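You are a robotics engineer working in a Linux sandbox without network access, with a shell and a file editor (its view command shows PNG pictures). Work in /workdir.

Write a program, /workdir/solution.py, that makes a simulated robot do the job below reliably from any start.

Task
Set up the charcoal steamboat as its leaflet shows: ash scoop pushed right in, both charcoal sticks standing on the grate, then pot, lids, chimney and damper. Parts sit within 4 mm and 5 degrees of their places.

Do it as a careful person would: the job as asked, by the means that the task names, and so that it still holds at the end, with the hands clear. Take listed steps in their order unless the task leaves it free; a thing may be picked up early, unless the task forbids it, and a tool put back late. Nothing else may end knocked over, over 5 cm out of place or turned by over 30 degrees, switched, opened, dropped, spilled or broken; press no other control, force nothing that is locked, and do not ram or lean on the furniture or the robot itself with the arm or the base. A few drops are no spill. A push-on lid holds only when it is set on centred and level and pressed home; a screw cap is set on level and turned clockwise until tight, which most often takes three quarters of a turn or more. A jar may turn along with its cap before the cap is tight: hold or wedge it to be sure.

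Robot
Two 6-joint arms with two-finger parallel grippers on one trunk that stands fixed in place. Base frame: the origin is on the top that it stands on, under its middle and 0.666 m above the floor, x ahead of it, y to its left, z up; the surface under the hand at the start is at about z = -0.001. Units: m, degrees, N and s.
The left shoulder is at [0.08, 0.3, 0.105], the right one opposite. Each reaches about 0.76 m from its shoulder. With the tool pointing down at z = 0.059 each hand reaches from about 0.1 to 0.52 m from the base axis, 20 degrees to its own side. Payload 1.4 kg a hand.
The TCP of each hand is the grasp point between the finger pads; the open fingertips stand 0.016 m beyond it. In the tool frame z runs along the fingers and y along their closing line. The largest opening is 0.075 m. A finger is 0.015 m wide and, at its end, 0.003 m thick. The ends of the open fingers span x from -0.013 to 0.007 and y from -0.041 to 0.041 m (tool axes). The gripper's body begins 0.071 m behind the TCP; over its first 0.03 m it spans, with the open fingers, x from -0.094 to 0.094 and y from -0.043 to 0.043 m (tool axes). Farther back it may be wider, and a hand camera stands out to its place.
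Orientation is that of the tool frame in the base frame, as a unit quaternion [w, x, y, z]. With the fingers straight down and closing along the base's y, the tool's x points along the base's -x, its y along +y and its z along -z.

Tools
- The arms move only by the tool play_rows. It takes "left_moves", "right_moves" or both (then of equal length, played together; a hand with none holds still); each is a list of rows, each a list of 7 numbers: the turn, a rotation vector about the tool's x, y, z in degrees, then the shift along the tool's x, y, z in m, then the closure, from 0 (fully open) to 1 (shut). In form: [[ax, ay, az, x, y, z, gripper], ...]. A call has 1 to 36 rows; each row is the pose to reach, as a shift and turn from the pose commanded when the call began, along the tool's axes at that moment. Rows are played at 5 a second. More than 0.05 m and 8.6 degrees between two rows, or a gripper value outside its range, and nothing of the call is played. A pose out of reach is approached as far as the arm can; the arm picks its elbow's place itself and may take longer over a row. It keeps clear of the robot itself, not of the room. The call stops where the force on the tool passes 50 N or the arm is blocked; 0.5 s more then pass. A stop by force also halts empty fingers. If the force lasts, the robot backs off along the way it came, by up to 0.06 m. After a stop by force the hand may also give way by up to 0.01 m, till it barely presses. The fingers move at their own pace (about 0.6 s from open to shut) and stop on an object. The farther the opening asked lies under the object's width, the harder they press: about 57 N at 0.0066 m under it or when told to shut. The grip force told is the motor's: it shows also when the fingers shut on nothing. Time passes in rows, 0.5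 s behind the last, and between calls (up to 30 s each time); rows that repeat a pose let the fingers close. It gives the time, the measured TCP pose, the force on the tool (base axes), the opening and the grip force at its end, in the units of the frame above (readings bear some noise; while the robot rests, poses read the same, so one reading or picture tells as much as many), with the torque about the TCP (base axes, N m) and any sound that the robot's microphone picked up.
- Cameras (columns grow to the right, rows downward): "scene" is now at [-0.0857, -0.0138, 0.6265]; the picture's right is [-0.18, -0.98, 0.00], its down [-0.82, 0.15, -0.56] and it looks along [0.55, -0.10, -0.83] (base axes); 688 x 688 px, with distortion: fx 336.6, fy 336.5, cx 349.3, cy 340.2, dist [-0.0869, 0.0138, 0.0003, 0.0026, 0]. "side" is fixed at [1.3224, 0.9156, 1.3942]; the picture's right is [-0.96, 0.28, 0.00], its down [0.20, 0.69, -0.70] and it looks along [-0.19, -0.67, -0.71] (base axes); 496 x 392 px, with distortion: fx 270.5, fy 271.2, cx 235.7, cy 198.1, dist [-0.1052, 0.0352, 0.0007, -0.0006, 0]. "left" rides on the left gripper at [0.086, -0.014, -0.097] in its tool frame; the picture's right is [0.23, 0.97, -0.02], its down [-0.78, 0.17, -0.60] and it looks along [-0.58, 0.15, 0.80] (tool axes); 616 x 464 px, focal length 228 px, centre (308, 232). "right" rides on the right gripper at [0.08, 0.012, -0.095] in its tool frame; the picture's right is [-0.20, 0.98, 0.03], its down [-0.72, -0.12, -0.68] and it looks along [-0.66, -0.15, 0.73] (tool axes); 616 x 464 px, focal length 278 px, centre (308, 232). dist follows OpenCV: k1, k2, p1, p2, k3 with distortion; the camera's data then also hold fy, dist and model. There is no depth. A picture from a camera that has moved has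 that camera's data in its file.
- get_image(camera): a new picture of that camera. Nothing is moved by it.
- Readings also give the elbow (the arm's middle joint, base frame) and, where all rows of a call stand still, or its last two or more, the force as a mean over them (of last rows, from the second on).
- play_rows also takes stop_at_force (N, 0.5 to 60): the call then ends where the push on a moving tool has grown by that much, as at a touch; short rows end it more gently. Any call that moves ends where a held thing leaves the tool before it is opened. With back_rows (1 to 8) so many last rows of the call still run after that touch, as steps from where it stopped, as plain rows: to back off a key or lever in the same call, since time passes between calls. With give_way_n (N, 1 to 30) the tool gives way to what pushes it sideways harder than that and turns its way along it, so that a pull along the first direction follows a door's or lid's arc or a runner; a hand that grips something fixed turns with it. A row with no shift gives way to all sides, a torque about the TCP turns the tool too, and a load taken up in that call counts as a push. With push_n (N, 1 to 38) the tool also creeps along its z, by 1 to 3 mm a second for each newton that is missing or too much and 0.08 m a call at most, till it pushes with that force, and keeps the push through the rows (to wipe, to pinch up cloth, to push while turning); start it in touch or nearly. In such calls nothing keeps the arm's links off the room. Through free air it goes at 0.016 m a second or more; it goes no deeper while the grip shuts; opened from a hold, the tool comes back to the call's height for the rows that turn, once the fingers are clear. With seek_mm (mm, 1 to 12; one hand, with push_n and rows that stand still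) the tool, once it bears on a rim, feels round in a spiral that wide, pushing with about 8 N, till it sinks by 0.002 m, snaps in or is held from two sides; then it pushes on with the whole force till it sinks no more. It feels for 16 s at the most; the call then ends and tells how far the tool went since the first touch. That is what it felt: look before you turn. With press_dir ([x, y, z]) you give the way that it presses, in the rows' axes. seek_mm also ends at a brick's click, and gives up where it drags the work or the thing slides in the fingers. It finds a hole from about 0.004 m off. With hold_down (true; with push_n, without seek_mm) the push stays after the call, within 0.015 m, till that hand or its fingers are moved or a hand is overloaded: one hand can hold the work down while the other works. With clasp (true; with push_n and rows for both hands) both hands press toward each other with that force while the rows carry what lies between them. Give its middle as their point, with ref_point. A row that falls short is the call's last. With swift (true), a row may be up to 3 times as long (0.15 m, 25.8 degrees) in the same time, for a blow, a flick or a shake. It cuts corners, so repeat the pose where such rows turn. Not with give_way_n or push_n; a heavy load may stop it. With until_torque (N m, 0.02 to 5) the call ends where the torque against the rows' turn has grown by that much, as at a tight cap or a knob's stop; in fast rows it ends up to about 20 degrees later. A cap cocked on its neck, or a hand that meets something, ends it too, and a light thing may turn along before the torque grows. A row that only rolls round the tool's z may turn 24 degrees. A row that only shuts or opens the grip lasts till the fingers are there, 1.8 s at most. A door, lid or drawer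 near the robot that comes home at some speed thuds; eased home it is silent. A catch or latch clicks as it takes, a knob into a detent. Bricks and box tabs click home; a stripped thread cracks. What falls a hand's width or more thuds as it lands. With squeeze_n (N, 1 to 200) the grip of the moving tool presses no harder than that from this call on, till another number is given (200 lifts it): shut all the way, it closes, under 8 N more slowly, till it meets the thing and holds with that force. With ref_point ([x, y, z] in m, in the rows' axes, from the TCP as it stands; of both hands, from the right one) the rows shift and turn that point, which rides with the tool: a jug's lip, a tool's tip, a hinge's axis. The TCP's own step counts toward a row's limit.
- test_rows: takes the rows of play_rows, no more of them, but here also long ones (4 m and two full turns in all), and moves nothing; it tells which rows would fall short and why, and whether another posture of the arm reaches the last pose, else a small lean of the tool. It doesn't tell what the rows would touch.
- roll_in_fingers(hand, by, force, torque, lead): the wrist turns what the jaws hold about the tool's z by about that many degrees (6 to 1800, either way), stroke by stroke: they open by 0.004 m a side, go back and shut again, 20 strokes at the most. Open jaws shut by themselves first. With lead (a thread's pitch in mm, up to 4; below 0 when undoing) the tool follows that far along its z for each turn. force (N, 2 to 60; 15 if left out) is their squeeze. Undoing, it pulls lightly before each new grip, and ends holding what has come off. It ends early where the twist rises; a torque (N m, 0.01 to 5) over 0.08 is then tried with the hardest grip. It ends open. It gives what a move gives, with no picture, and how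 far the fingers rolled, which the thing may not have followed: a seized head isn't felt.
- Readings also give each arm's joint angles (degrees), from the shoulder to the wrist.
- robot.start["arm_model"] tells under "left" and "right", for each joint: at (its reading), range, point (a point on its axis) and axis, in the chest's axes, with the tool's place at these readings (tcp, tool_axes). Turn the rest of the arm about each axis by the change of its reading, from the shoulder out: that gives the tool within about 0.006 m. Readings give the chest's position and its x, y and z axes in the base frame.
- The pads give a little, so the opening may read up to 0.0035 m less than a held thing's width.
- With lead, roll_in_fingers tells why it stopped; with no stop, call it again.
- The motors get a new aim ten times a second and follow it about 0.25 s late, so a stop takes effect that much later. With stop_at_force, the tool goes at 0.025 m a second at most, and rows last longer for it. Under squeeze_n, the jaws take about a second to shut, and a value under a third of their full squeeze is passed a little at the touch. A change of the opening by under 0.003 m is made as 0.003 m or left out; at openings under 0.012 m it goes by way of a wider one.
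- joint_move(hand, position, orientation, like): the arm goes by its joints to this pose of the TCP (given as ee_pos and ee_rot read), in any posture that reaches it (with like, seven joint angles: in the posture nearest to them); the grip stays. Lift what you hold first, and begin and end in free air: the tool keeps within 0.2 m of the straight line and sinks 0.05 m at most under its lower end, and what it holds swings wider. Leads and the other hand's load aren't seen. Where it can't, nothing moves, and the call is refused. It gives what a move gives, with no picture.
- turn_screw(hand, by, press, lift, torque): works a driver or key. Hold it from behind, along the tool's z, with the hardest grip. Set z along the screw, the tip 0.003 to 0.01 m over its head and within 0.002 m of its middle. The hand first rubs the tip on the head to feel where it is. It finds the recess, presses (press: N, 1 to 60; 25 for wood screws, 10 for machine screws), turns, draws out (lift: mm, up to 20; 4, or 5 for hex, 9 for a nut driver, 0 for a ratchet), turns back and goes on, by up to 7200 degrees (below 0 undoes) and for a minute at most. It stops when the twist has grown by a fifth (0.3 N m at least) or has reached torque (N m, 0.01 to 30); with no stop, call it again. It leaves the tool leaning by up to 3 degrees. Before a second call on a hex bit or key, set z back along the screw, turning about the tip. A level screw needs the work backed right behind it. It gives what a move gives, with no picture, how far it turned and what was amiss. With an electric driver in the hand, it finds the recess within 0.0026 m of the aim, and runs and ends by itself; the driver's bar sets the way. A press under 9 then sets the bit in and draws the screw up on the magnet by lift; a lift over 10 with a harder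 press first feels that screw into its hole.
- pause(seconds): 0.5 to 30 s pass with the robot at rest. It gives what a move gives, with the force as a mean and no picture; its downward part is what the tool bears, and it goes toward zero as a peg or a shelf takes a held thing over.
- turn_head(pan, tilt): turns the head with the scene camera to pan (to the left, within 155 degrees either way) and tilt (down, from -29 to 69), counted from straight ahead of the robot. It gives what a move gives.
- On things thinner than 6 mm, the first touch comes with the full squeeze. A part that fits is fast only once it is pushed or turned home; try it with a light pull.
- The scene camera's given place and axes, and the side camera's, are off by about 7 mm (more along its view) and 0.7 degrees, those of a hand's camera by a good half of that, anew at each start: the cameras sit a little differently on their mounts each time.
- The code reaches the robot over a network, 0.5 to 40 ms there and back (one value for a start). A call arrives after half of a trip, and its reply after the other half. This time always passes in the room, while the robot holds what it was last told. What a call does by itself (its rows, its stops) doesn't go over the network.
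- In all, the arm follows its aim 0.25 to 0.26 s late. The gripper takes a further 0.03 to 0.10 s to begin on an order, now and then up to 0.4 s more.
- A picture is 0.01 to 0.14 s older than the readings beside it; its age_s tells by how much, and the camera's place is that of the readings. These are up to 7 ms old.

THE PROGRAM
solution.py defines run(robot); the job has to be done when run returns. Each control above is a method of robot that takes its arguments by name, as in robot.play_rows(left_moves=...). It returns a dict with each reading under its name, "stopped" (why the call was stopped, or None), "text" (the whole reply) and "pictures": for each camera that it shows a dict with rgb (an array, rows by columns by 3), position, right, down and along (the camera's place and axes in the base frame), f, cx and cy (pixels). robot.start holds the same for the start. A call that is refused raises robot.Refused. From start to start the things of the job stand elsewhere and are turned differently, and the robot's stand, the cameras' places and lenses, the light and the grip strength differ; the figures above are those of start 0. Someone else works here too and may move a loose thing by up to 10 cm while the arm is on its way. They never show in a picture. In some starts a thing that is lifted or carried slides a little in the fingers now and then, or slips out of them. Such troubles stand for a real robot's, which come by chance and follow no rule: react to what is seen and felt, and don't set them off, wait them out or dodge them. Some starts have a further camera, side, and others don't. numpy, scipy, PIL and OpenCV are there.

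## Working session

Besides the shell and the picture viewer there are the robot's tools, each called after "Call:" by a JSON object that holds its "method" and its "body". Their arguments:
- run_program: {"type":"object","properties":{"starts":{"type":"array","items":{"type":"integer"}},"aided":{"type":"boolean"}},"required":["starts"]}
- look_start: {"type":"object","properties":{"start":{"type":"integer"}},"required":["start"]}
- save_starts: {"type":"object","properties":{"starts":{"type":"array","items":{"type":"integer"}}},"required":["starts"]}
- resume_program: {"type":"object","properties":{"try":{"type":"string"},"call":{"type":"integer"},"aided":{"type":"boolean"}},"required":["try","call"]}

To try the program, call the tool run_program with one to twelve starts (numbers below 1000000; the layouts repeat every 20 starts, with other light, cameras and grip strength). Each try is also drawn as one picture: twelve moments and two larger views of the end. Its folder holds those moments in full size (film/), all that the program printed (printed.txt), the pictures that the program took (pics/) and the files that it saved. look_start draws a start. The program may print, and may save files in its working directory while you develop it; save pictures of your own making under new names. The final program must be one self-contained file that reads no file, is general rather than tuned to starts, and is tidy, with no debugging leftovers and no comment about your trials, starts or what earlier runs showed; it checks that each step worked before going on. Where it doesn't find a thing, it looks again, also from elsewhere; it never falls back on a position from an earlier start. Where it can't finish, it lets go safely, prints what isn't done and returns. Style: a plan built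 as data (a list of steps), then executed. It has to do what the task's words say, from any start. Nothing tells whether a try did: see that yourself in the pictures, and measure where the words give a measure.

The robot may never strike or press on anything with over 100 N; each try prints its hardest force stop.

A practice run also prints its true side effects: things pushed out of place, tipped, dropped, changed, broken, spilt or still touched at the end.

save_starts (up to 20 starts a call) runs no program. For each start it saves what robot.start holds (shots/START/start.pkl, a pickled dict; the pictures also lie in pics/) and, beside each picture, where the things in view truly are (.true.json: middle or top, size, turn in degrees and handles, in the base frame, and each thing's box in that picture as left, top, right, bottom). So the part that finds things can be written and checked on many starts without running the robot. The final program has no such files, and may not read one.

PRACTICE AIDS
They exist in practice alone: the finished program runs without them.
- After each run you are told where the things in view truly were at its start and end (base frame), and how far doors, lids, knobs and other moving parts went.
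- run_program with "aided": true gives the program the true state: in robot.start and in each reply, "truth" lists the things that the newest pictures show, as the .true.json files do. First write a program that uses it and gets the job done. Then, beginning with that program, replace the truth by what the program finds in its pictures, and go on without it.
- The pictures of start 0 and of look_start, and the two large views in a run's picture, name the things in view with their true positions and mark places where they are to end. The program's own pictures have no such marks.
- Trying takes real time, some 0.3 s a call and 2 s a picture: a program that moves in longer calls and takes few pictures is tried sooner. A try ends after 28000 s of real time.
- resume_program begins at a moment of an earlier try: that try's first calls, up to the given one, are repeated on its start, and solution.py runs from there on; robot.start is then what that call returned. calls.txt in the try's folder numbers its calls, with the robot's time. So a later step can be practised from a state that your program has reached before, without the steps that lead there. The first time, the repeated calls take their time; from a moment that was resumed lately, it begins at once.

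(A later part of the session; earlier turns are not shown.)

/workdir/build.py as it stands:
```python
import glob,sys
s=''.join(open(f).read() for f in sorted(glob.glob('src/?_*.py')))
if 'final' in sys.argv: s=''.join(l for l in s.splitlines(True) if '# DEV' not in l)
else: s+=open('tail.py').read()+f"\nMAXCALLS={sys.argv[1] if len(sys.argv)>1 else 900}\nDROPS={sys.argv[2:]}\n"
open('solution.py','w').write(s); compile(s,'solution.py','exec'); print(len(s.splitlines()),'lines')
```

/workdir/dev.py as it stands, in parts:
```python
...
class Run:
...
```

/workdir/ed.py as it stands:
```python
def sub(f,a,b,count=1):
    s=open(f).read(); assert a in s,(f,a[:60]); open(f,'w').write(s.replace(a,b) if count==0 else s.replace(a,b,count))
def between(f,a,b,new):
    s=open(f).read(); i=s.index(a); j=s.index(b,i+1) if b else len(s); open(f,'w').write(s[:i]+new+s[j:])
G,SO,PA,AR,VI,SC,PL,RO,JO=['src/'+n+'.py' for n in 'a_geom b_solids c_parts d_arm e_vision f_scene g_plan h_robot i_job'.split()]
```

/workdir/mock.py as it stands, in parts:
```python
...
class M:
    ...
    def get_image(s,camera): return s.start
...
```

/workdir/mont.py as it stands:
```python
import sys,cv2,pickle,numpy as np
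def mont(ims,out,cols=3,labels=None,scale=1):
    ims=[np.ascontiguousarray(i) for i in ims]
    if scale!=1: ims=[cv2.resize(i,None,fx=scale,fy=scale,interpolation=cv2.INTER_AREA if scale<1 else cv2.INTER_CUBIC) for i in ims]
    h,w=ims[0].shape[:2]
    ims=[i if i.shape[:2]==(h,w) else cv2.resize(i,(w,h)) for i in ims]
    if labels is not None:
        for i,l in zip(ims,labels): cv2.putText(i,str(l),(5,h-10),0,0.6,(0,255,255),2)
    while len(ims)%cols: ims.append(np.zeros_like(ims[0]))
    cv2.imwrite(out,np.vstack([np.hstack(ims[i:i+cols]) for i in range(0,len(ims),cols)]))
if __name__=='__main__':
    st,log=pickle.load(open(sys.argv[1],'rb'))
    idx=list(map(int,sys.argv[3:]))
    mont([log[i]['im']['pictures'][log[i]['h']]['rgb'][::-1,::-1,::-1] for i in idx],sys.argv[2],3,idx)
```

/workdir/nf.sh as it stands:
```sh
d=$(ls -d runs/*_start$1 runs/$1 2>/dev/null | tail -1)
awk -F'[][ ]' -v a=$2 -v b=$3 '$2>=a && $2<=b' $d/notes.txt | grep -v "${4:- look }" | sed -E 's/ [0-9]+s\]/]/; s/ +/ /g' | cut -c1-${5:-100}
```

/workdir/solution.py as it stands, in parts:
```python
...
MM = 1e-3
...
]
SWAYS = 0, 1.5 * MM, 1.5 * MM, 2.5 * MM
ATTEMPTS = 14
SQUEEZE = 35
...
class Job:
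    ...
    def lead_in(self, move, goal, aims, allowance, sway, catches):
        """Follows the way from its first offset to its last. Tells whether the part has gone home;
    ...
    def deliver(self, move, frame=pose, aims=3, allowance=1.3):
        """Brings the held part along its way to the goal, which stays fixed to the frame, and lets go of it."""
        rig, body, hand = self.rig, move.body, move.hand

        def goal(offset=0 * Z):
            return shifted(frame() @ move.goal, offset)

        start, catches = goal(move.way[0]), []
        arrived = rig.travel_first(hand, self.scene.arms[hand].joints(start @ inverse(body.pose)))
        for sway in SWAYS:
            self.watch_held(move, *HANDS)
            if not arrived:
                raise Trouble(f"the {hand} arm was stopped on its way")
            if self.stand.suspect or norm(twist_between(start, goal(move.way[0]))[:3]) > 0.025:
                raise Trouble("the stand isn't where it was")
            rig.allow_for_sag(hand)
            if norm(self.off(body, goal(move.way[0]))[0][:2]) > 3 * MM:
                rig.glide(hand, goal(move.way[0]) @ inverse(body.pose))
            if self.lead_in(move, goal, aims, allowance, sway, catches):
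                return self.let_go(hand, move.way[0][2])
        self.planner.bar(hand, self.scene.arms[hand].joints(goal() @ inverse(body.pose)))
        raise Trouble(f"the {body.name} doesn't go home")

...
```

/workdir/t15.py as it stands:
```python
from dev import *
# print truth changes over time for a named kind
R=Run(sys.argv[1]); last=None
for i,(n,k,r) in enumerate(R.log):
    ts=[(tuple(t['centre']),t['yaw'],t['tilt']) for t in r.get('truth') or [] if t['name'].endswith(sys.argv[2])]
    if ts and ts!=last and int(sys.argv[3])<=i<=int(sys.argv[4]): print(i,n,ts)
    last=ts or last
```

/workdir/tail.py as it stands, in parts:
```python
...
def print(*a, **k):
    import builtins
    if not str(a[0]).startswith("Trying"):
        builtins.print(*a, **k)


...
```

```bash
cd /workdir && python t15.py 73 lid 150 260 | cut -c1-200 | head -20; sh nf.sh 73 186 250 'glide\|line up' 150
```

```text
232 play_rows [((0.342, -0.326, 0.016), -94.0, 0), ((0.235, -0.305, 0.016), -107.0, 0)]
233 play_rows [((0.343, -0.326, 0.053), -94.0, 0), ((0.235, -0.305, 0.016), -107.0, 0)]
235 play_rows [((0.267, -0.124, 0.168), -7.0, 0), ((0.235, -0.305, 0.016), -107.0, 0)]
238 play_rows [((0.266, -0.121, 0.169), -6.0, 0), ((0.235, -0.305, 0.016), -107.0, 0)]
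239 play_rows [((0.265, -0.122, 0.14), -6.0, 0), ((0.235, -0.305, 0.016), -107.0, 0)]
242 play_rows [((0.264, -0.121, 0.132), -5.0, 1), ((0.235, -0.305, 0.016), -107.0, 0)]
245 play_rows [((0.265, -0.12, 0.128), -6.0, 0), ((0.235, -0.305, 0.016), -107.0, 0)]
248 play_rows [((0.265, -0.12, 0.127), -6.0, 0), ((0.235, -0.305, 0.016), -107.0, 0)]
[187] look 100 l pot:9 damp:5
[188] opening 41.8 for 41.7
[190] look 102 l pot*:9 damp:7
[193] look 104 l r boar:-/9 stan:-/9 pot*:9/8 fid:-/2 sid:-/7 scoo:-/6 chim:-/7 damp:-/6
[193] SUSPECT first lid 0.2 35 True
[197] look 106 l r boar:-/9 stan:-/8 pot*:9/8 fid:-/2 sid:-/8 scoo:-/6 chim:-/7 damp:-/5
[200] look 108 l r boar:-/9 stan:-/8 pot*:9/8 fid:-/2 sid:-/8 scoo:-/6 chim:-/7 damp:-/5
[203] look 110 l r boar:-/9 stan:-/8 pot*:9/8 fid:-/2 sid:-/8 scoo:-/6 chim:-/7 damp:-/5
[206] look 112 l r boar:-/9 stan:-/8 pot*:9/8 fid:-/2 sid:-/8 scoo:-/6 chim:-/7 damp:-/5
[209] look 114 l r boar:-/9 stan:-/8 pot*:9/8 fid:-/2 sid:-/8 scoo:-/6 chim:-/7 damp:-/5
[212] look 116 l r boar:-/9 stan:-/8 pot*:9/8 fid:-/2 sid:-/8 scoo:-/6 chim:-/7 damp:-/5
[215] look 118 l r boar:-/9 stan:-/8 pot*:9/8 fid:-/3 sid:-/8 scoo:-/6 chim:-/7 damp:-/4
[215] sits? pot [ 0.2 -1.1 -0.5] 0.4
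[220] look 120 l r boar:8/9 stan:-/8 pot:9/8 fid:-/2 sid:-/7 scoo:-/6 chim:7/7 damp:7/5
[223] look 122 l boar:9 pot:9 fid:9 sid:9
[225] look 124 r boar:9 stan:6 pot:8 fid:6 sid:8 scoo:7 chim:7 damp:5
[225] SITS? pot [ 0.3 -1.6 -0.5] 0.2
[225] MOVE second lid right cost 0.1 to [274.2 -72. 112.3] tilt 20.0 width 19.0 slant 0.1 0.0
[228] look 126 r boar:9 fid:3 sid:8 chim:8
[232] look 128 r boar:9 fid:4 sid:9 chim:8
[233] opening 18.1 for 19.0
[235] look 130 r boar:8 fid:3 sid*:8 chim:8
[235] SUSPECT first lid 0.3 76 True
[238] look 132 l r boar:8/7 stan:8/5 pot:9/9 sid*:9/9 scoo:8/- chim:8/9 damp:8/5
[242] look 134 l r boar:9/7 stan:8/6 pot:9/9 sid*:8/9 scoo:8/8 chim:8/9 damp:8/6
[245] look 136 l r boar:9/7 stan:9/8 pot:9/9 sid*:9/9 scoo:8/7 chim:8/9 damp:8/6
[248] look 138 l r boar:9/7 stan:8/7 pot:9/9 sid*:-/9 scoo:8/7 chim:8/9 damp:8/6
[248] sits? second lid [0.1 0.5 0.3] 0.3
```

```bash
cd /workdir && cat > e2.py <<'EOF'
from ed import *
sub(JO,'''SWAYS = 0, 1.5 * MM, 1.5 * MM, 2.5 * MM
''','''# For each try at leading a held part in: how much it is wiggled, and the share of the allowance that it may use.
LEAD_INS = (0, 0.8), (1.5 * MM, 0.9), (1.5 * MM, 1), (2.5 * MM, 1)
''')
sub(JO,'        for sway in SWAYS:\n','        for sway, share in LEAD_INS:\n')
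sub(JO,'self.lead_in(move, goal, aims, allowance, sway, catches)','self.lead_in(move, goal, aims, share * allowance, sway, catches)')
EOF
python e2.py && grep -n "SWAYS" -r src *.py | grep -v solution; python build.py 800; timeout 300 python mock.py 23 2>&1 | tail -3; python build.py final; cp solution.py old/final_021.py; cp -r src old/src_021; md5sum solution.py
```

```text
e2.py:2:sub(JO,'''SWAYS = 0, 1.5 * MM, 1.5 * MM, 2.5 * MM
e2.py:6:sub(JO,'        for sway in SWAYS:\n','        for sway, share in LEAD_INS:\n')
2104 lines
== 23 sc:l-10/2v11 gr:l10/0v1 st:l30/2v1 st:l45/2v2 po:l30/0v3 li:l30/1v14 li:l30/1v2 ch:l40/0v2 da:r50/4v0 318s sim 53s
1997 lines
e61e58ec7c3fbdd2f1b8198aa3e01836  solution.py
```

Call:
{"method": "run_program", "body": {"starts": [100,101,102,103,104,105,106,107,108,109]}}

```text
start 100: the program ran to its end; ended at 562 s after 347 calls; force stops 0; side effects: none; picture: runs/021_start100/film.png
truly, at the start (base frame, m): ash scoop middle [0.269, -0.216, 0.022], turned 79.0 degrees; fire grate middle [0.273, 0.08, 0.03], turned -53.0 degrees; charcoal stick middle [0.209, 0.199, 0.029], turned -32.0 degrees; charcoal stick middle [0.223, 0.254, 0.029], turned 128.0 degrees; steamboat pot middle [0.429, 0.127, 0.058], turned 64.0 degrees; half lid middle [0.423, -0.338, 0.021], turned 150.0 degrees; half lid middle [0.264, -0.363, 0.021], turned -88.0 degrees; chimney middle [0.484, -0.158, 0.042], turned 32.0 degrees; damper middle [0.471, -0.089, 0.025], turned 153.0 degrees; staff t-shirt middle [0.323, 0.432, 0.04], its own corners (two of the hem, then the upper outer ends) [[0.231, 0.425, 0.003], [0.333, 0.45, 0.001], [0.242, 0.309, 0.01], [0.257, 0.491, 0.0]], the middle of its top edge [0.428, 0.397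, 0.004], 12% lying open; food tin middle [0.561, 0.398, 0.055], turned -12.0 degrees; steamboat board middle [0.358, -0.08, 0.005], turned -91.0 degrees; steamboat stand middle [0.307, -0.079, 0.042], turned -91.0 degrees; steamboat leaflet middle [0.627, -0.106, 0.113], turned -92.0 degrees; vacuum flask middle [0.064, -0.526, 0.126], turned 125.0 degrees
truly, at the end (base frame, m): ash scoop middle [0.269, -0.078, 0.032], turned -91.0 degrees; fire grate middle [0.307, -0.079, 0.069], turned -93.0 degrees; steamboat pot middle [0.308, -0.079, 0.115], turned 88.0 degrees; half lid middle [0.308, -0.032, 0.132], turned 178.0 degrees; half lid middle [0.307, -0.125, 0.132], turned -2.0 degrees; chimney middle [0.309, -0.078, 0.177], turned -1.0 degrees; damper middle [0.309, -0.078, 0.217], turned 90.0 degrees; staff t-shirt middle [0.323, 0.432, 0.04], its own corners (two of the hem, then the upper outer ends) [[0.231, 0.425, 0.003], [0.333, 0.45, 0.001], [0.242, 0.309, 0.01], [0.257, 0.491, 0.0]], the middle of its top edge [0.428, 0.397, 0.004], 12% lying open; vacuum flask middle [0.064, -0.526, 0.126], turned 125.0 degrees; steamboat stand middle [0.307, -0.079, 0.042], turned -91.0 degrees; food tin middle [0.561, 0.398, 0.055], turned -12.0 degrees; steamboat board middle [0.358, -0.08, 0.005], turned -91.0 degrees; folded staff t-shirt middle [0.204, 0.695, 0.026], turned -93.0 degrees; folded staff t-shirt middle [0.198, 0.69, 0.008], turned -95.0 degrees; steamboat leaflet middle [0.627, -0.106, 0.113], turned -92.0 degrees
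The steamboat is set up.

start 101: the program ran to its end; ended at 622 s after 388 calls; force stops 0; side effects: none; picture: runs/021_start101/film.png
truly, at the start (base frame, m): ash scoop middle [0.291, -0.119, 0.021], turned 103.0 degrees; fire grate middle [0.232, 0.189, 0.03], turned 110.0 degrees; charcoal stick middle [0.23, 0.264, 0.029], turned -22.0 degrees; charcoal stick middle [0.218, 0.316, 0.029], turned 147.0 degrees; steamboat pot middle [0.408, 0.241, 0.063], turned -37.0 degrees; half lid middle [0.493, -0.329, 0.02], turned 25.0 degrees; half lid middle [0.325, -0.26, 0.02], turned 94.0 degrees; chimney middle [0.486, -0.205, 0.044], turned -95.0 degrees; damper middle [0.46, 0.022, 0.025], turned -178.0 degrees; staff t-shirt middle [0.275, 0.554, 0.04], its own corners (two of the hem, then the upper outer ends) [[0.179, 0.54, -0.002], [0.284, 0.574, -0.004], [0.202, 0.417, 0.007], [0.2, 0.611, -0.005]], the middle of its top edge [0.39, 0.529, -0.001], 12% lying open; steamboat stand middle [0.308, 0.01, 0.044], turned -86.0 degrees; steamboat board middle [0.363, 0.014, 0.001], turned -86.0 degrees; steamboat leaflet middle [0.645, 0.024, 0.127], turned -87.0 degrees; press spindle middle [0.234, -0.3, -0.287], turned 4.0 degrees; spacer sleeve middle [0.23, -0.244, -0.283], turned -86.0 degrees
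truly, at the end (base frame, m): ash scoop middle [0.268, 0.007, 0.032], turned -87.0 degrees; charcoal stick middle [0.311, -0.012, 0.08], turned -27.0 degrees; steamboat pot middle [0.309, 0.011, 0.13], turned -85.0 degrees; half lid middle [0.304, 0.061, 0.149], turned -176.0 degrees; half lid middle [0.313, -0.039, 0.149], turned 3.0 degrees; chimney middle [0.309, 0.011, 0.202], turned -119.0 degrees; damper middle [0.309, 0.01, 0.249], turned -177.0 degrees; staff t-shirt middle [0.275, 0.554, 0.04], its own corners (two of the hem, then the upper outer ends) [[0.179, 0.54, -0.002], [0.284, 0.574, -0.004], [0.202, 0.417, 0.007], [0.2, 0.611, -0.005]], the middle of its top edge [0.39, 0.529, -0.001], 12% lying open; steamboat stand middle [0.308, 0.01, 0.044], turned -86.0 degrees; steamboat board middle [0.363, 0.014, 0.001], turned -86.0 degrees
The steamboat is set up.

start 102: the program ran to its end; ended at 541 s after 360 calls; force stops 0; side effects: none; picture: runs/021_start102/film.png
truly, at the start (base frame, m): ash scoop middle [0.239, -0.136, 0.023], turned -132.0 degrees; fire grate middle [0.27, 0.118, 0.032], turned -5.0 degrees; charcoal stick middle [0.25, 0.219, 0.03], turned 161.0 degrees; charcoal stick middle [0.278, 0.278, 0.03], turned 99.0 degrees; steamboat pot middle [0.414, 0.183, 0.062], turned 57.0 degrees; half lid middle [0.382, -0.252, 0.022], turned 97.0 degrees; half lid middle [0.268, -0.3, 0.022], turned 79.0 degrees; chimney middle [0.424, -0.109, 0.044], turned 127.0 degrees; damper middle [0.442, -0.016, 0.026], turned 76.0 degrees; oyster sauce bottle middle [0.561, 0.386, 0.124], turned -150.0 degrees; staff t-shirt middle [0.344, 0.465, 0.038], its own corners (two of the hem, then the upper outer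 ends) [[0.256, 0.467, 0.002], [0.355, 0.481, 0.0], [0.256, 0.355, 0.01], [0.286, 0.527, -0.001]], the middle of its top edge [0.442, 0.423, 0.003], 12% lying open; steamboat board middle [0.333, -0.03, 0.004], turned -97.0 degrees; steamboat leaflet middle [0.584, -0.059, 0.125], turned -97.0 degrees; steamboat stand middle [0.284, -0.024, 0.045], turned -97.0 degrees
truly, at the end (base frame, m): ash scoop middle [0.245, -0.019, 0.034], turned -97.0 degrees; fire grate middle [0.284, -0.023, 0.074], turned 84.0 degrees; charcoal stick middle [0.281, -0.044, 0.077], turned 22.0 degrees; charcoal stick middle [0.287, -0.002, 0.077], turned 23.0 degrees; steamboat pot middle [0.284, -0.025, 0.124], turned 83.0 degrees; half lid middle [0.277, -0.073, 0.142], turned -7.0 degrees; half lid middle [0.289, 0.024, 0.142], turned 172.0 degrees; chimney middle [0.284, -0.024, 0.191], turned 58.0 degrees; damper middle [0.284, -0.025, 0.235], turned 159.0 degrees; staff t-shirt middle [0.344, 0.465, 0.038], its own corners (two of the hem, then the upper outer ends) [[0.256, 0.467, 0.002], [0.355, 0.481, 0.0], [0.256, 0.355, 0.01], [0.286, 0.527, -0.001]], the middle of its top edge [0.442, 0.423, 0.003], 12% lying open; oyster sauce bottle middle [0.561, 0.386, 0.124], turned -150.0 degrees; steamboat stand middle [0.284, -0.024, 0.045], turned -97.0 degrees; steamboat board middle [0.333, -0.03, 0.004], turned -97.0 degrees; folded staff t-shirt middle [0.218, 0.72, 0.026], turned -95.0 degrees; folded staff t-shirt middle [0.212, 0.715, 0.008], turned -98.0 degrees
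Trying again, as the grate isn't where it was.
The steamboat is set up.

start 103: the program ran to its end; ended at 610 s after 376 calls; force stops 0; side effects: none; picture: runs/021_start103/film.png
truly, at the start (base frame, m): ash scoop middle [0.244, 0.002, 0.02], turned 88.0 degrees; fire grate middle [0.236, 0.297, 0.03], turned 41.0 degrees; charcoal stick middle [0.192, 0.357, 0.028], turned 27.0 degrees; charcoal stick middle [0.202, 0.409, 0.028], turned -78.0 degrees; steamboat pot middle [0.402, 0.319, 0.061], turned -113.0 degrees; half lid middle [0.391, -0.109, 0.02], turned 102.0 degrees; half lid middle [0.283, -0.126, 0.02], turned 87.0 degrees; chimney middle [0.442, 0.03, 0.043], turned 127.0 degrees; damper middle [0.428, 0.109, 0.024], turned -103.0 degrees; steamboat board middle [0.334, 0.123, 0.001], turned -92.0 degrees; steamboat stand middle [0.281, 0.125, 0.043], turned -92.0 degrees; steamboat leaflet middle [0.608, 0.119, 0.118], turned -92.0 degrees; staff t-shirt middle [0.3, 0.64, 0.038], its own corners (two of the hem, then the upper outer ends) [[0.208, 0.635, -0.001], [0.31, 0.658, -0.003], [0.219, 0.517, 0.007], [0.234, 0.7, -0.004]], the middle of its top edge [0.406, 0.606, 0.0], 12% lying open
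truly, at the end (base frame, m): ash scoop middle [0.244, 0.127, 0.032], turned -92.0 degrees; fire grate middle [0.281, 0.124, 0.074], turned -92.0 degrees; charcoal stick middle [0.281, 0.104, 0.077], turned -151.0 degrees; charcoal stick middle [0.281, 0.144, 0.077], turned 88.0 degrees; steamboat pot middle [0.283, 0.124, 0.126], turned -92.0 degrees; half lid middle [0.284, 0.171, 0.145], turned 178.0 degrees; half lid middle [0.281, 0.076, 0.145], turned -3.0 degrees; chimney middle [0.283, 0.126, 0.196], turned 66.0 degrees; damper middle [0.283, 0.127, 0.241], turned -163.0 degrees; steamboat stand middle [0.281, 0.125, 0.043], turned -92.0 degrees; steamboat board middle [0.334, 0.123, 0.001], turned -92.0 degrees; peanuts jar middle [0.047, 0.554, 0.058], turned 41.0 degrees; staff t-shirt middle [0.3, 0.64, 0.038], its own corners (two of the hem, then the upper outer ends) [[0.208, 0.635, -0.001], [0.31, 0.658, -0.003], [0.219, 0.517, 0.007], [0.234, 0.7, -0.004]], the middle of its top edge [0.406, 0.606, 0.0], 12% lying open; steamboat leaflet middle [0.608, 0.119, 0.118], turned -92.0 degrees
Trying again, as the chimney isn't where it was.
The steamboat is set up.

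start 104: the program ran to its end; ended at 784 s after 435 calls; force stops 0; side effects: none; picture: runs/021_start104/film.png
truly, at the start (base frame, m): ash scoop middle [0.26, -0.166, 0.015], turned -90.0 degrees; fire grate middle [0.245, 0.082, 0.024], turned -12.0 degrees; charcoal stick middle [0.139, 0.231, 0.003], turned 87.0 degrees; charcoal stick middle [0.23, 0.206, 0.022], turned 100.0 degrees; steamboat pot middle [0.373, 0.162, 0.053], turned 126.0 degrees; half lid middle [0.391, -0.294, 0.015], turned 88.0 degrees; half lid middle [0.28, -0.292, 0.015], turned -89.0 degrees; chimney middle [0.458, -0.131, 0.036], turned 167.0 degrees; damper middle [0.418, -0.069, 0.019], turned 62.0 degrees; staff t-shirt middle [0.275, 0.439, 0.031], its own corners (two of the hem, then the upper outer ends) [[0.188, 0.429, -0.004], [0.285, 0.456, -0.007], [0.202, 0.318, 0.003], [0.21, 0.493, -0.007]], the middle of its top edge [0.379, 0.409, -0.004], 12% lying open; light soy bottle middle [0.593, -0.425, 0.112], turned 108.0 degrees; steamboat board middle [0.328, -0.054, -0.003], turned -89.0 degrees; steamboat stand middle [0.279, -0.055, 0.037], turned -89.0 degrees; steamboat leaflet middle [0.586, -0.068, 0.106], turned -89.0 degrees
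truly, at the end (base frame, m): ash scoop middle [0.242, -0.055, 0.026], turned -89.0 degrees; charcoal stick middle [0.279, -0.036, 0.069], turned 152.0 degrees; steamboat pot middle [0.28, -0.054, 0.115], turned 94.0 degrees; half lid middle [0.278, -0.009, 0.133], turned -179.0 degrees; half lid middle [0.28, -0.099, 0.133], turned 1.0 degrees; chimney middle [0.28, -0.054, 0.181], turned 137.0 degrees; damper middle [0.281, -0.054, 0.224], turned -30.0 degrees; staff t-shirt middle [0.275, 0.439, 0.031], its own corners (two of the hem, then the upper outer ends) [[0.188, 0.429, -0.004], [0.285, 0.456, -0.007], [0.202, 0.318, 0.003], [0.21, 0.493, -0.007]], the middle of its top edge [0.379, 0.409, -0.004], 12% lying open; light soy bottle middle [0.593, -0.425, 0.112], turned 108.0 degrees; steamboat stand middle [0.279, -0.055, 0.037], turned -89.0 degrees; steamboat board middle [0.328, -0.054, -0.003], turned -89.0 degrees; folded staff t-shirt middle [0.118, 0.676, 0.019], turned -88.0 degrees; folded staff t-shirt middle [0.113, 0.67, 0.001], turned -91.0 degrees; steamboat leaflet middle [0.586, -0.068, 0.106], turned -89.0 degrees
Trying again, as the second stick has left the fingers.
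Trying again, as the second stick has left the fingers.
The steamboat is set up.

start 105: the program ran to its end; ended at 923 s after 545 calls; force stops 0; side effects: none; picture: runs/021_start105/film.png
truly, at the start (base frame, m): ash scoop middle [0.335, -0.103, 0.022], turned 87.0 degrees; fire grate middle [0.289, 0.21, 0.033], turned 22.0 degrees; charcoal stick middle [0.264, 0.353, 0.031], turned 60.0 degrees; charcoal stick middle [0.152, 0.387, 0.018], turned -5.0 degrees; steamboat pot middle [0.447, 0.284, 0.069], turned 91.0 degrees; half lid middle [0.48, -0.227, 0.021], turned -78.0 degrees; half lid middle [0.353, -0.259, 0.021], turned 140.0 degrees; chimney middle [0.519, -0.04, 0.048], turned -5.0 degrees; damper middle [0.485, 0.05, 0.026], turned 61.0 degrees; steamboat stand middle [0.338, 0.029, 0.049], turned -87.0 degrees; steamboat board middle [0.393, 0.032, 0.0], turned -87.0 degrees; staff t-shirt middle [0.306, 0.602, 0.042], its own corners (two of the hem, then the upper outer ends) [[0.205, 0.588, -0.003], [0.316, 0.623, -0.005], [0.228, 0.459, 0.006], [0.228, 0.663, -0.006]], the middle of its top edge [0.427, 0.574, -0.002], 12% lying open; steamboat leaflet middle [0.687, 0.048, 0.148], turned -87.0 degrees
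truly, at the end (base frame, m): ash scoop middle [0.297, 0.026, 0.035], turned -87.0 degrees; charcoal stick middle [0.339, 0.008, 0.089], turned -27.0 degrees; charcoal stick middle [0.336, 0.049, 0.089], turned 153.0 degrees; steamboat pot middle [0.336, 0.028, 0.145], turned 95.0 degrees; half lid middle [0.34, -0.023, 0.168], turned 3.0 degrees; half lid middle [0.333, 0.08, 0.168], turned -177.0 degrees; chimney middle [0.337, 0.029, 0.228], turned -31.0 degrees; damper middle [0.338, 0.028, 0.281], turned 96.0 degrees; staff t-shirt middle [0.306, 0.602, 0.042], its own corners (two of the hem, then the upper outer ends) [[0.205, 0.588, -0.003], [0.316, 0.623, -0.005], [0.228, 0.459, 0.006], [0.228, 0.663, -0.006]], the middle of its top edge [0.427, 0.574, -0.002], 12% lying open; steamboat stand middle [0.338, 0.029, 0.049], turned -87.0 degrees; steamboat board middle [0.393, 0.032, 0.0], turned -87.0 degrees
Trying again, as the grate has left the fingers.
Trying again, as the first lid doesn't go home.
The steamboat is set up.

start 106: the program ran to its end; ended at 515 s after 314 calls; force stops 0; side effects: none; picture: runs/021_start106/film.png
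truly, at the start (base frame, m): ash scoop middle [0.256, -0.171, 0.023], turned 95.0 degrees; fire grate middle [0.215, 0.11, 0.032], turned -115.0 degrees; charcoal stick middle [0.116, 0.193, 0.011], turned 94.0 degrees; charcoal stick middle [0.173, 0.236, 0.03], turned -175.0 degrees; steamboat pot middle [0.375, 0.171, 0.062], turned -97.0 degrees; half lid middle [0.424, -0.269, 0.022], turned 101.0 degrees; half lid middle [0.303, -0.285, 0.022], turned -83.0 degrees; chimney middle [0.419, -0.132, 0.044], turned 173.0 degrees; damper middle [0.43, -0.033, 0.026], turned -132.0 degrees; staff t-shirt middle [0.233, 0.448, 0.039], its own corners (two of the hem, then the upper outer ends) [[0.146, 0.432, 0.003], [0.24, 0.466, 0.0], [0.169, 0.321, 0.01], [0.163, 0.498, 0.0]], the middle of its top edge [0.338, 0.427, 0.003], 12% lying open; light soy bottle middle [0.547, -0.498, 0.12], turned 101.0 degrees; steamboat board middle [0.323, -0.042, 0.004], turned -85.0 degrees; steamboat stand middle [0.276, -0.047, 0.045], turned -85.0 degrees; steamboat leaflet middle [0.577, -0.02, 0.116], turned -85.0 degrees
truly, at the end (base frame, m): ash scoop middle [0.237, -0.051, 0.034], turned -85.0 degrees; fire grate middle [0.275, -0.048, 0.075], turned -85.0 degrees; charcoal stick middle [0.274, -0.029, 0.078], turned -26.0 degrees; steamboat pot middle [0.277, -0.046, 0.126], turned -85.0 degrees; half lid middle [0.272, 0.002, 0.144], turned -176.0 degrees; half lid middle [0.28, -0.094, 0.144], turned 5.0 degrees; chimney middle [0.277, -0.045, 0.194], turned 116.0 degrees; damper middle [0.277, -0.045, 0.239], turned -156.0 degrees; staff t-shirt middle [0.233, 0.448, 0.039], its own corners (two of the hem, then the upper outer ends) [[0.146, 0.432, 0.003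], [0.24, 0.466, 0.0], [0.169, 0.321, 0.01], [0.163, 0.498, 0.0]], the middle of its top edge [0.338, 0.427, 0.003], 12% lying open; light soy bottle middle [0.547, -0.498, 0.12], turned 101.0 degrees; steamboat stand middle [0.276, -0.047, 0.045], turned -85.0 degrees; steamboat board middle [0.323, -0.042, 0.004], turned -85.0 degrees; folded staff t-shirt middle [0.057, 0.674, 0.026], turned -84.0 degrees; folded staff t-shirt middle [0.052, 0.668, 0.008], turned -86.0 degrees
The steamboat is set up.

start 107: the program ran to its end; ended at 756 s after 462 calls; force stops 0; side effects: none; picture: runs/021_start107/film.png
truly, at the start (base frame, m): ash scoop middle [0.206, 0.031, 0.018], turned 50.0 degrees; fire grate middle [0.366, 0.242, 0.026], turned -131.0 degrees; charcoal stick middle [0.334, 0.352, 0.015], turned 115.0 degrees; charcoal stick middle [0.43, 0.389, 0.025], turned 161.0 degrees; steamboat pot middle [0.526, 0.208, 0.053], turned -144.0 degrees; half lid middle [0.234, -0.199, 0.017], turned -33.0 degrees; half lid middle [0.11, -0.115, 0.017], turned 62.0 degrees; chimney middle [0.363, -0.1, 0.038], turned 96.0 degrees; damper middle [0.446, 0.064, 0.021], turned 133.0 degrees; oyster sauce bottle middle [0.238, -0.45, 0.102], turned -172.0 degrees; steamboat stand middle [0.299, 0.102, 0.038], turned -128.0 degrees; steamboat board middle [0.337, 0.072, 0.001], turned -128.0 degrees; staff t-shirt middle [0.61, 0.497, 0.035], its own corners (two of the hem, then the upper outer ends) [[0.534, 0.545, 0.0], [0.629, 0.505, -0.002], [0.474, 0.447, 0.007], [0.593, 0.582, -0.003]], the middle of its top edge [0.673, 0.408, 0.001], 12% lying open; steamboat leaflet middle [0.539, -0.087, 0.108], turned -128.0 degrees
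truly, at the end (base frame, m): ash scoop middle [0.27, 0.126, 0.028], turned -128.0 degrees; fire grate middle [0.299, 0.102, 0.065], turned -127.0 degrees; charcoal stick middle [0.287, 0.087, 0.068], turned -69.0 degrees; steamboat pot middle [0.298, 0.103, 0.11], turned -130.0 degrees; half lid middle [0.328, 0.139, 0.127], turned 143.0 degrees; half lid middle [0.268, 0.065, 0.127], turned -38.0 degrees; chimney middle [0.299, 0.103, 0.172], turned 57.0 degrees; damper middle [0.3, 0.104, 0.211], turned -107.0 degrees; oyster sauce bottle middle [0.238, -0.45, 0.102], turned -172.0 degrees; steamboat stand middle [0.299, 0.102, 0.038], turned -128.0 degrees; steamboat board middle [0.337, 0.072, 0.001], turned -128.0 degrees; steamboat leaflet middle [0.539, -0.087, 0.108], turned -128.0 degrees; staff t-shirt middle [0.61, 0.497, 0.035], its own corners (two of the hem, then the upper outer ends) [[0.534, 0.545, 0.0], [0.629, 0.505, -0.002], [0.474, 0.447, 0.007], [0.593, 0.582, -0.003]], the middle of its top edge [0.673, 0.408, 0.001], 12% lying open
Trying again, as the scoop isn't where it was.
Trying again, as the first lid has left the fingers.
The steamboat is set up.

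start 108: the program ran to its end; ended at 634 s after 404 calls; force stops 0; side effects: none; picture: runs/021_start108/film.png
truly, at the start (base frame, m): ash scoop middle [0.326, -0.102, 0.023], turned 81.0 degrees; fire grate middle [0.286, 0.246, 0.033], turned -123.0 degrees; charcoal stick middle [0.245, 0.313, 0.031], turned 119.0 degrees; charcoal stick middle [0.252, 0.376, 0.031], turned -86.0 degrees; steamboat pot middle [0.434, 0.326, 0.066], turned -72.0 degrees; half lid middle [0.547, -0.25, 0.023], turned -66.0 degrees; half lid middle [0.378, -0.281, 0.023], turned -94.0 degrees; chimney middle [0.468, -0.109, 0.047], turned -122.0 degrees; damper middle [0.549, 0.046, 0.027], turned -137.0 degrees; steamboat stand middle [0.344, 0.065, 0.047], turned -85.0 degrees; steamboat board middle [0.398, 0.07, 0.003], turned -85.0 degrees; steamboat leaflet middle [0.687, 0.095, 0.142], turned -85.0 degrees; staff t-shirt middle [0.295, 0.628, 0.044], its own corners (two of the hem, then the upper outer ends) [[0.197, 0.61, 0.003], [0.305, 0.65, -0.001], [0.222, 0.484, 0.009], [0.216, 0.685, -0.001]], the middle of its top edge [0.416, 0.604, 0.003], 12% lying open; oyster sauce bottle middle [0.516, 0.637, 0.129], turned 139.0 degrees
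truly, at the end (base frame, m): ash scoop middle [0.304, 0.061, 0.035], turned -86.0 degrees; charcoal stick middle [0.342, 0.087, 0.083], turned 94.0 degrees; charcoal stick middle [0.347, 0.045, 0.083], turned 94.0 degrees; steamboat pot middle [0.344, 0.066, 0.134], turned -86.0 degrees; half lid middle [0.348, 0.016, 0.154], turned 4.0 degrees; half lid middle [0.341, 0.115, 0.154], turned -175.0 degrees; chimney middle [0.345, 0.065, 0.209], turned -179.0 degrees; damper middle [0.346, 0.065, 0.257], turned -137.0 degrees; staff t-shirt middle [0.295, 0.628, 0.044], its own corners (two of the hem, then the upper outer ends) [[0.197, 0.61, 0.003], [0.305, 0.65, -0.001], [0.222, 0.484, 0.009], [0.216, 0.685, -0.001]], the middle of its top edge [0.416, 0.604, 0.003], 12% lying open; steamboat stand middle [0.344, 0.065, 0.047], turned -85.0 degrees; steamboat board middle [0.398, 0.07, 0.003], turned -85.0 degrees; oyster sauce bottle middle [0.516, 0.637, 0.129], turned 139.0 degrees
The steamboat is set up.

start 109: the program ran to its end; ended at 577 s after 340 calls; force stops 0; side effects: none; picture: runs/021_start109/film.png
truly, at the start (base frame, m): ash scoop middle [0.293, -0.25, 0.025], turned 103.0 degrees; fire grate middle [0.251, 0.067, 0.035], turned 174.0 degrees; charcoal stick middle [0.185, 0.195, 0.033], turned -8.0 degrees; charcoal stick middle [0.125, 0.242, 0.013], turned -99.0 degrees; steamboat pot middle [0.425, 0.124, 0.069], turned -106.0 degrees; half lid middle [0.51, -0.396, 0.025], turned 112.0 degrees; half lid middle [0.348, -0.363, 0.025], turned -95.0 degrees; chimney middle [0.488, -0.163, 0.049], turned 115.0 degrees; damper middle [0.524, -0.06, 0.029], turned 1.0 degrees; staff t-shirt middle [0.266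, 0.445, 0.044], its own corners (two of the hem, then the upper outer ends) [[0.17, 0.425, 0.004], [0.276, 0.465, 0.001], [0.198, 0.302, 0.011], [0.188, 0.499, 0.001]], the middle of its top edge [0.385, 0.423, 0.004], 12% lying open; steamboat stand middle [0.325, -0.106, 0.05], turned -84.0 degrees; steamboat board middle [0.378, -0.1, 0.005], turned -84.0 degrees; steamboat leaflet middle [0.661, -0.07, 0.132], turned -84.0 degrees; light soy bottle middle [0.694, -0.487, 0.135], turned -138.0 degrees; food tin middle [0.413, -0.656, 0.059], turned 42.0 degrees; oyster sauce bottle middle [0.171, -0.634, 0.134], turned -153.0 degrees
truly, at the end (base frame, m): ash scoop middle [0.283, -0.11, 0.037], turned -83.0 degrees; fire grate middle [0.326, -0.106, 0.083], turned 96.0 degrees; charcoal stick middle [0.328, -0.128, 0.087], turned -86.0 degrees; charcoal stick middle [0.323, -0.084, 0.087], turned 155.0 degrees; steamboat pot middle [0.326, -0.104, 0.14], turned -84.0 degrees; half lid middle [0.32, -0.052, 0.16], turned -174.0 degrees; half lid middle [0.331, -0.158, 0.16], turned 6.0 degrees; chimney middle [0.326, -0.104, 0.216], turned 34.0 degrees; damper middle [0.326, -0.104, 0.265], turned -22.0 degrees; staff t-shirt middle [0.266, 0.445, 0.044], its own corners (two of the hem, then the upper outer ends) [[0.17, 0.425, 0.004], [0.276, 0.465, 0.001], [0.198, 0.302, 0.011], [0.188, 0.499, 0.001]], the middle of its top edge [0.385, 0.423, 0.004], 12% lying open; steamboat stand middle [0.325, -0.106, 0.05], turned -84.0 degrees; oyster sauce bottle middle [0.171, -0.634, 0.134], turned -153.0 degrees; steamboat board middle [0.378, -0.1, 0.005], turned -84.0 degrees; food tin middle [0.413, -0.656, 0.059], turned 42.0 degrees; folded staff t-shirt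 middle [0.065, 0.693, 0.029], turned -83.0 degrees; folded staff t-shirt middle [0.06, 0.686, 0.009], turned -85.0 degrees
Trying again, as the scoop isn't where it was.
The steamboat is set up.
```

```bash
cd /workdir; ls runs/021_start100 runs/021_start100/film; ls runs/021_start100/pics | wc -l; ls runs/021_start100/pics | head -8; head -5 runs/021_start100/calls.txt | cut -c1-200
```

```text
runs/021_start100:
calls.txt
film
film.png
pics
printed.txt
solution.py

runs/021_start100/film:
00_0s.png
01_23s.png
02_81s.png
03_103s.png
04_133s.png
05_159s.png
06_213s.png
07_259s.png
08_332s.png
09_391s.png
10_485s.png
11_562s.png
372
000_left.json
000_left.png
000_right.json
000_right.png
000_scene.json
000_scene.png
000_side.json
000_side.png
1 0.1 s get_image
2 0.1 s get_image
3 1.6 s play_rows
4 3.7 s play_rows
5 3.7 s get_image
```

View /workdir/runs/021_start100/film.png

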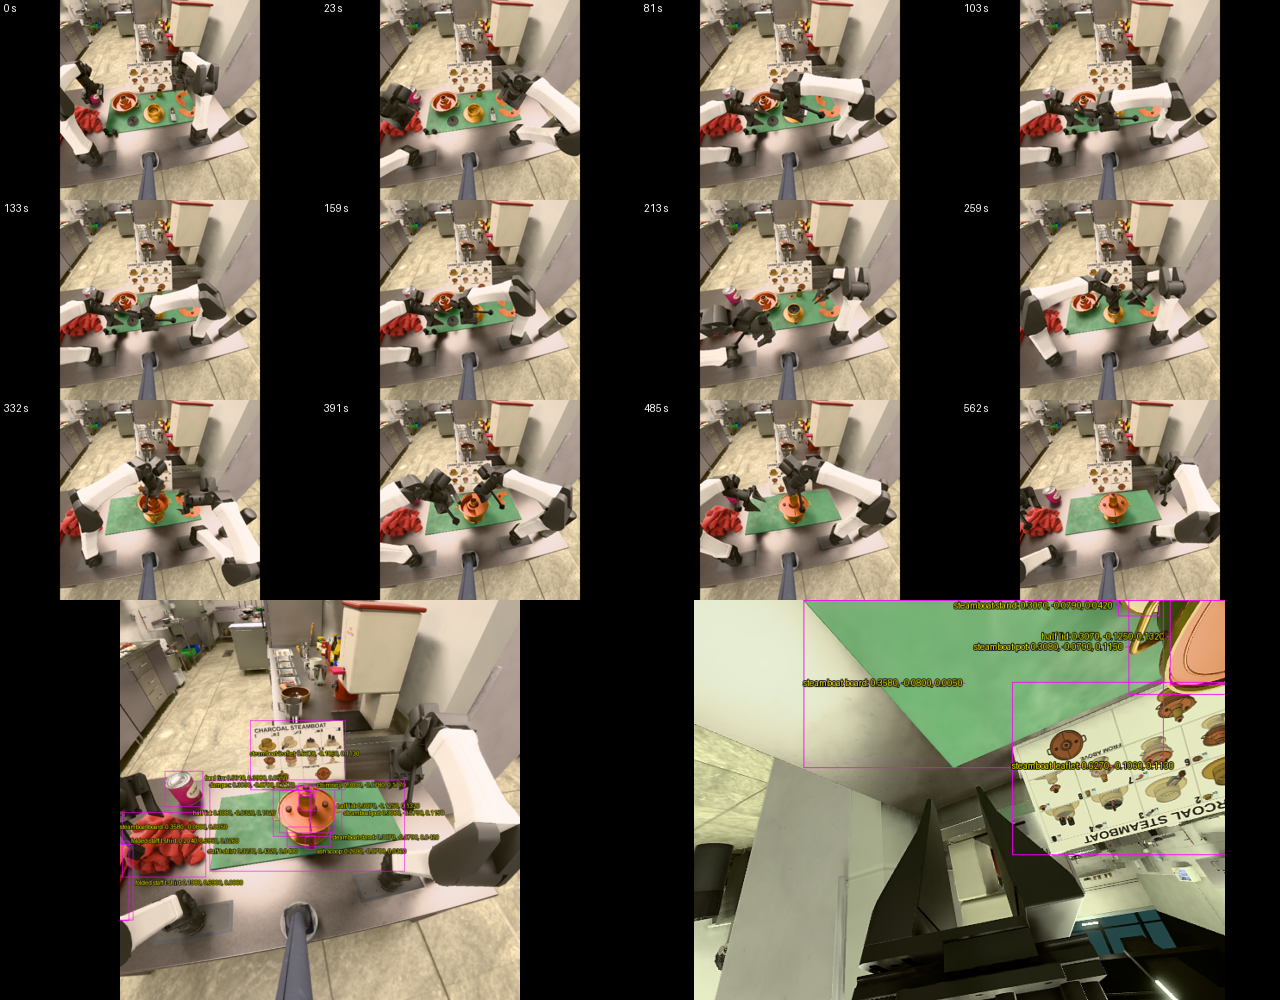

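```bash
cd /workdir && cat > t33.py <<'EOF'
from dev import *
for a in sys.argv[1:]:
    R=Run(a); print(a,' '.join(f"{k['camera'][0]}{sum('stick' in t['name'] for t in r['truth'])}{'g'*any('grate' in t['name'] for t in r['truth'])}" for n,k,r in R.log[-170:] if n=='get_image'))
EOF
python t33.py 64 67 74; for s in 100 101 104 106 107; do tail -1 runs/021_start$s/calls.txt; done; ls runs/021_start100/pics | tail -4; cat runs/021_start100/pics/$(ls runs/021_start100/pics | tail -2 | head -1) | head -c 600
```

```text
64 l2g r2g l2g r2g l2g r2g l2g r2g l2g r2g l2g r2g r2g l2g r2g l2g r2g r2g r2g r2g l2g r2g l2g r2g l2g r2g l2g r2g l2g r2g l2g r2g l2g r2g l2g r2g r2g r2g r2g r2g l2g r2g l2g r2g l2g r2g l2g r2g l2g r2g l2g r2g r2g r2g r2g l2g r2g l2g r2g l2g r2g l2g r2g l2g r2g l2g r2g l2g r2g l2g r2g r2g r2g r2g l2g r2g l2g r2g l2g r2g l2g r2g l2g r2g l2g r2g
67 r2g l2g r2g l2g r2g l2g r2g r2g r2g r2g l2g r2g l2g r2g l2g r2g l2g r2g l2g r2g l2g r2g r2g r2g r2g l2g r2g l2g r2g l2g r2g l2g r2g l2g l2g l2g l2g l2g l2g r2g l2g r2g l2g r2g l2g r2g l2g r2g l2g l2g l2g l2g l2g r2g l2g r2g l2g r2g l2g r2g l2g r2g l2g r2g l2g r2g l2g r2g l2g l2g l2g l2g l2g l2g r2g l2g r2g l2g r2g l2g r2g l2g r2g l2g r2g
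74 l2g r2g l2g l2g l2g l2g r2g l2g r2g l2g r2g l2g r2g l2g r2g l2g r2g l2g r2g l2g r2g l2g r2g r2g r2g r2g r2g l2g r2g l2g r2g l2g r2g l2g r2g l2g r2g l2g r2g r2g r2g r2g l2g r2g l2g r2g l2g r2g l2g r2g l2g r2g r2g r2g r2g l2g r2g l2g r2g l2g r2g l2g r2g l2g r2g l2g r2g l2g r2g l2g r2g l2g r2g r2g r2g r2g l2g r2g l2g r2g l2g r2g l2g r2g l2g r2g
347 562.2 s play_rows
388 622.4 s play_rows
435 784.3 s play_rows
314 515.2 s play_rows
462 756.4 s play_rows
381_left.json
381_left.png
382_right.json
382_right.png
{"position": [0.1928, -0.1235, 0.3024], "right": [-0.3473, 0.9157, 0.2024], "down": [0.3805, -0.0597, 0.9229], "along": [0.8571, 0.3976, -0.3276], "f": 221.9, "cx": 308.0, "cy": 232.0, "age_s": 0.048}
```

```bash
cd /workdir && cat > old/probe.py <<'EOF'
def run(robot):
    seen = {}
    replies = [robot.start] + [robot.get_image(camera=c) for c in ("left", "right")]
    for r in replies:
        for t in r.get("truth") or []:
            if t["name"].split()[-1] in ("stick", "grate", "stand"):
                seen[(t["name"], tuple(t["centre"]))] = (t["yaw"], t["tilt"])
    for k, v in seen.items():
        print(k, v)
EOF
cp old/probe.py solution.py
```

```text
(no output)
```

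Call:
{"method": "resume_program", "body": {"try": "021_start100", "call": 347, "aided": true}}

```text
start 100: the program ran to its end; ended at 562 s after 2 calls; force stops 0; side effects: none; picture: runs/022_start100/film.png
truly, at the start (base frame, m): ash scoop middle [0.269, -0.216, 0.022], turned 79.0 degrees; fire grate middle [0.273, 0.08, 0.03], turned -53.0 degrees; charcoal stick middle [0.209, 0.199, 0.029], turned -32.0 degrees; charcoal stick middle [0.223, 0.254, 0.029], turned 128.0 degrees; steamboat pot middle [0.429, 0.127, 0.058], turned 64.0 degrees; half lid middle [0.423, -0.338, 0.021], turned 150.0 degrees; half lid middle [0.264, -0.363, 0.021], turned -88.0 degrees; chimney middle [0.484, -0.158, 0.042], turned 32.0 degrees; damper middle [0.471, -0.089, 0.025], turned 153.0 degrees; staff t-shirt middle [0.323, 0.432, 0.04], its own corners (two of the hem, then the upper outer ends) [[0.231, 0.425, 0.003], [0.333, 0.45, 0.001], [0.242, 0.309, 0.01], [0.257, 0.491, 0.0]], the middle of its top edge [0.428, 0.397, 0.004], 12% lying open; food tin middle [0.561, 0.398, 0.055], turned -12.0 degrees; steamboat board middle [0.358, -0.08, 0.005], turned -91.0 degrees; steamboat stand middle [0.307, -0.079, 0.042], turned -91.0 degrees; steamboat leaflet middle [0.627, -0.106, 0.113], turned -92.0 degrees; vacuum flask middle [0.064, -0.526, 0.126], turned 125.0 degrees
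truly, at the end (base frame, m): ash scoop middle [0.269, -0.078, 0.032], turned -91.0 degrees; fire grate middle [0.307, -0.079, 0.069], turned -93.0 degrees; steamboat pot middle [0.308, -0.079, 0.115], turned 88.0 degrees; half lid middle [0.308, -0.032, 0.132], turned 178.0 degrees; half lid middle [0.307, -0.125, 0.132], turned -2.0 degrees; chimney middle [0.309, -0.078, 0.177], turned -1.0 degrees; damper middle [0.309, -0.078, 0.217], turned 90.0 degrees; staff t-shirt middle [0.323, 0.432, 0.04], its own corners (two of the hem, then the upper outer ends) [[0.231, 0.425, 0.003], [0.333, 0.45, 0.001], [0.242, 0.309, 0.01], [0.257, 0.491, 0.0]], the middle of its top edge [0.428, 0.397, 0.004], 12% lying open; vacuum flask middle [0.064, -0.526, 0.126], turned 125.0 degrees; steamboat stand middle [0.307, -0.079, 0.042], turned -91.0 degrees; food tin middle [0.561, 0.398, 0.055], turned -12.0 degrees; steamboat board middle [0.358, -0.08, 0.005], turned -91.0 degrees; folded staff t-shirt middle [0.204, 0.695, 0.026], turned -93.0 degrees; folded staff t-shirt middle [0.198, 0.69, 0.008], turned -95.0 degrees; steamboat leaflet middle [0.627, -0.106, 0.113], turned -92.0 degrees
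('fire grate', (0.307, -0.079, 0.069)) (-93.0, 0)
('charcoal stick', (0.308, -0.1, 0.072)) (-151.0, 0)
('charcoal stick', (0.308, -0.06, 0.072)) (-32.0, 0)
('steamboat stand', (0.307, -0.079, 0.042)) (-91.0, 0)
```

Call:
{"method": "resume_program", "body": {"try": "021_start101", "call": 388, "aided": true}}

```text
start 101: the program ran to its end; ended at 622 s after 2 calls; force stops 0; side effects: none; picture: runs/023_start101/film.png
truly, at the start (base frame, m): ash scoop middle [0.291, -0.119, 0.021], turned 103.0 degrees; fire grate middle [0.232, 0.189, 0.03], turned 110.0 degrees; charcoal stick middle [0.23, 0.264, 0.029], turned -22.0 degrees; charcoal stick middle [0.218, 0.316, 0.029], turned 147.0 degrees; steamboat pot middle [0.408, 0.241, 0.063], turned -37.0 degrees; half lid middle [0.493, -0.329, 0.02], turned 25.0 degrees; half lid middle [0.325, -0.26, 0.02], turned 94.0 degrees; chimney middle [0.486, -0.205, 0.044], turned -95.0 degrees; damper middle [0.46, 0.022, 0.025], turned -178.0 degrees; staff t-shirt middle [0.275, 0.554, 0.04], its own corners (two of the hem, then the upper outer ends) [[0.179, 0.54, -0.002], [0.284, 0.574, -0.004], [0.202, 0.417, 0.007], [0.2, 0.611, -0.005]], the middle of its top edge [0.39, 0.529, -0.001], 12% lying open; steamboat stand middle [0.308, 0.01, 0.044], turned -86.0 degrees; steamboat board middle [0.363, 0.014, 0.001], turned -86.0 degrees; steamboat leaflet middle [0.645, 0.024, 0.127], turned -87.0 degrees; press spindle middle [0.234, -0.3, -0.287], turned 4.0 degrees; spacer sleeve middle [0.23, -0.244, -0.283], turned -86.0 degrees
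truly, at the end (base frame, m): ash scoop middle [0.268, 0.007, 0.032], turned -87.0 degrees; charcoal stick middle [0.311, -0.012, 0.08], turned -27.0 degrees; steamboat pot middle [0.309, 0.011, 0.13], turned -85.0 degrees; half lid middle [0.304, 0.061, 0.149], turned -176.0 degrees; half lid middle [0.313, -0.039, 0.149], turned 3.0 degrees; chimney middle [0.309, 0.011, 0.202], turned -119.0 degrees; damper middle [0.309, 0.01, 0.249], turned -177.0 degrees; staff t-shirt middle [0.275, 0.554, 0.04], its own corners (two of the hem, then the upper outer ends) [[0.179, 0.54, -0.002], [0.284, 0.574, -0.004], [0.202, 0.417, 0.007], [0.2, 0.611, -0.005]], the middle of its top edge [0.39, 0.529, -0.001], 12% lying open; steamboat stand middle [0.308, 0.01, 0.044], turned -86.0 degrees; steamboat board middle [0.363, 0.014, 0.001], turned -86.0 degrees
('fire grate', (0.309, 0.009, 0.076)) (95.0, 0)
('charcoal stick', (0.308, 0.03, 0.08)) (-147.0, 0)
('charcoal stick', (0.311, -0.012, 0.08)) (-27.0, 0)
('steamboat stand', (0.308, 0.01, 0.044)) (-86.0, 0)
```

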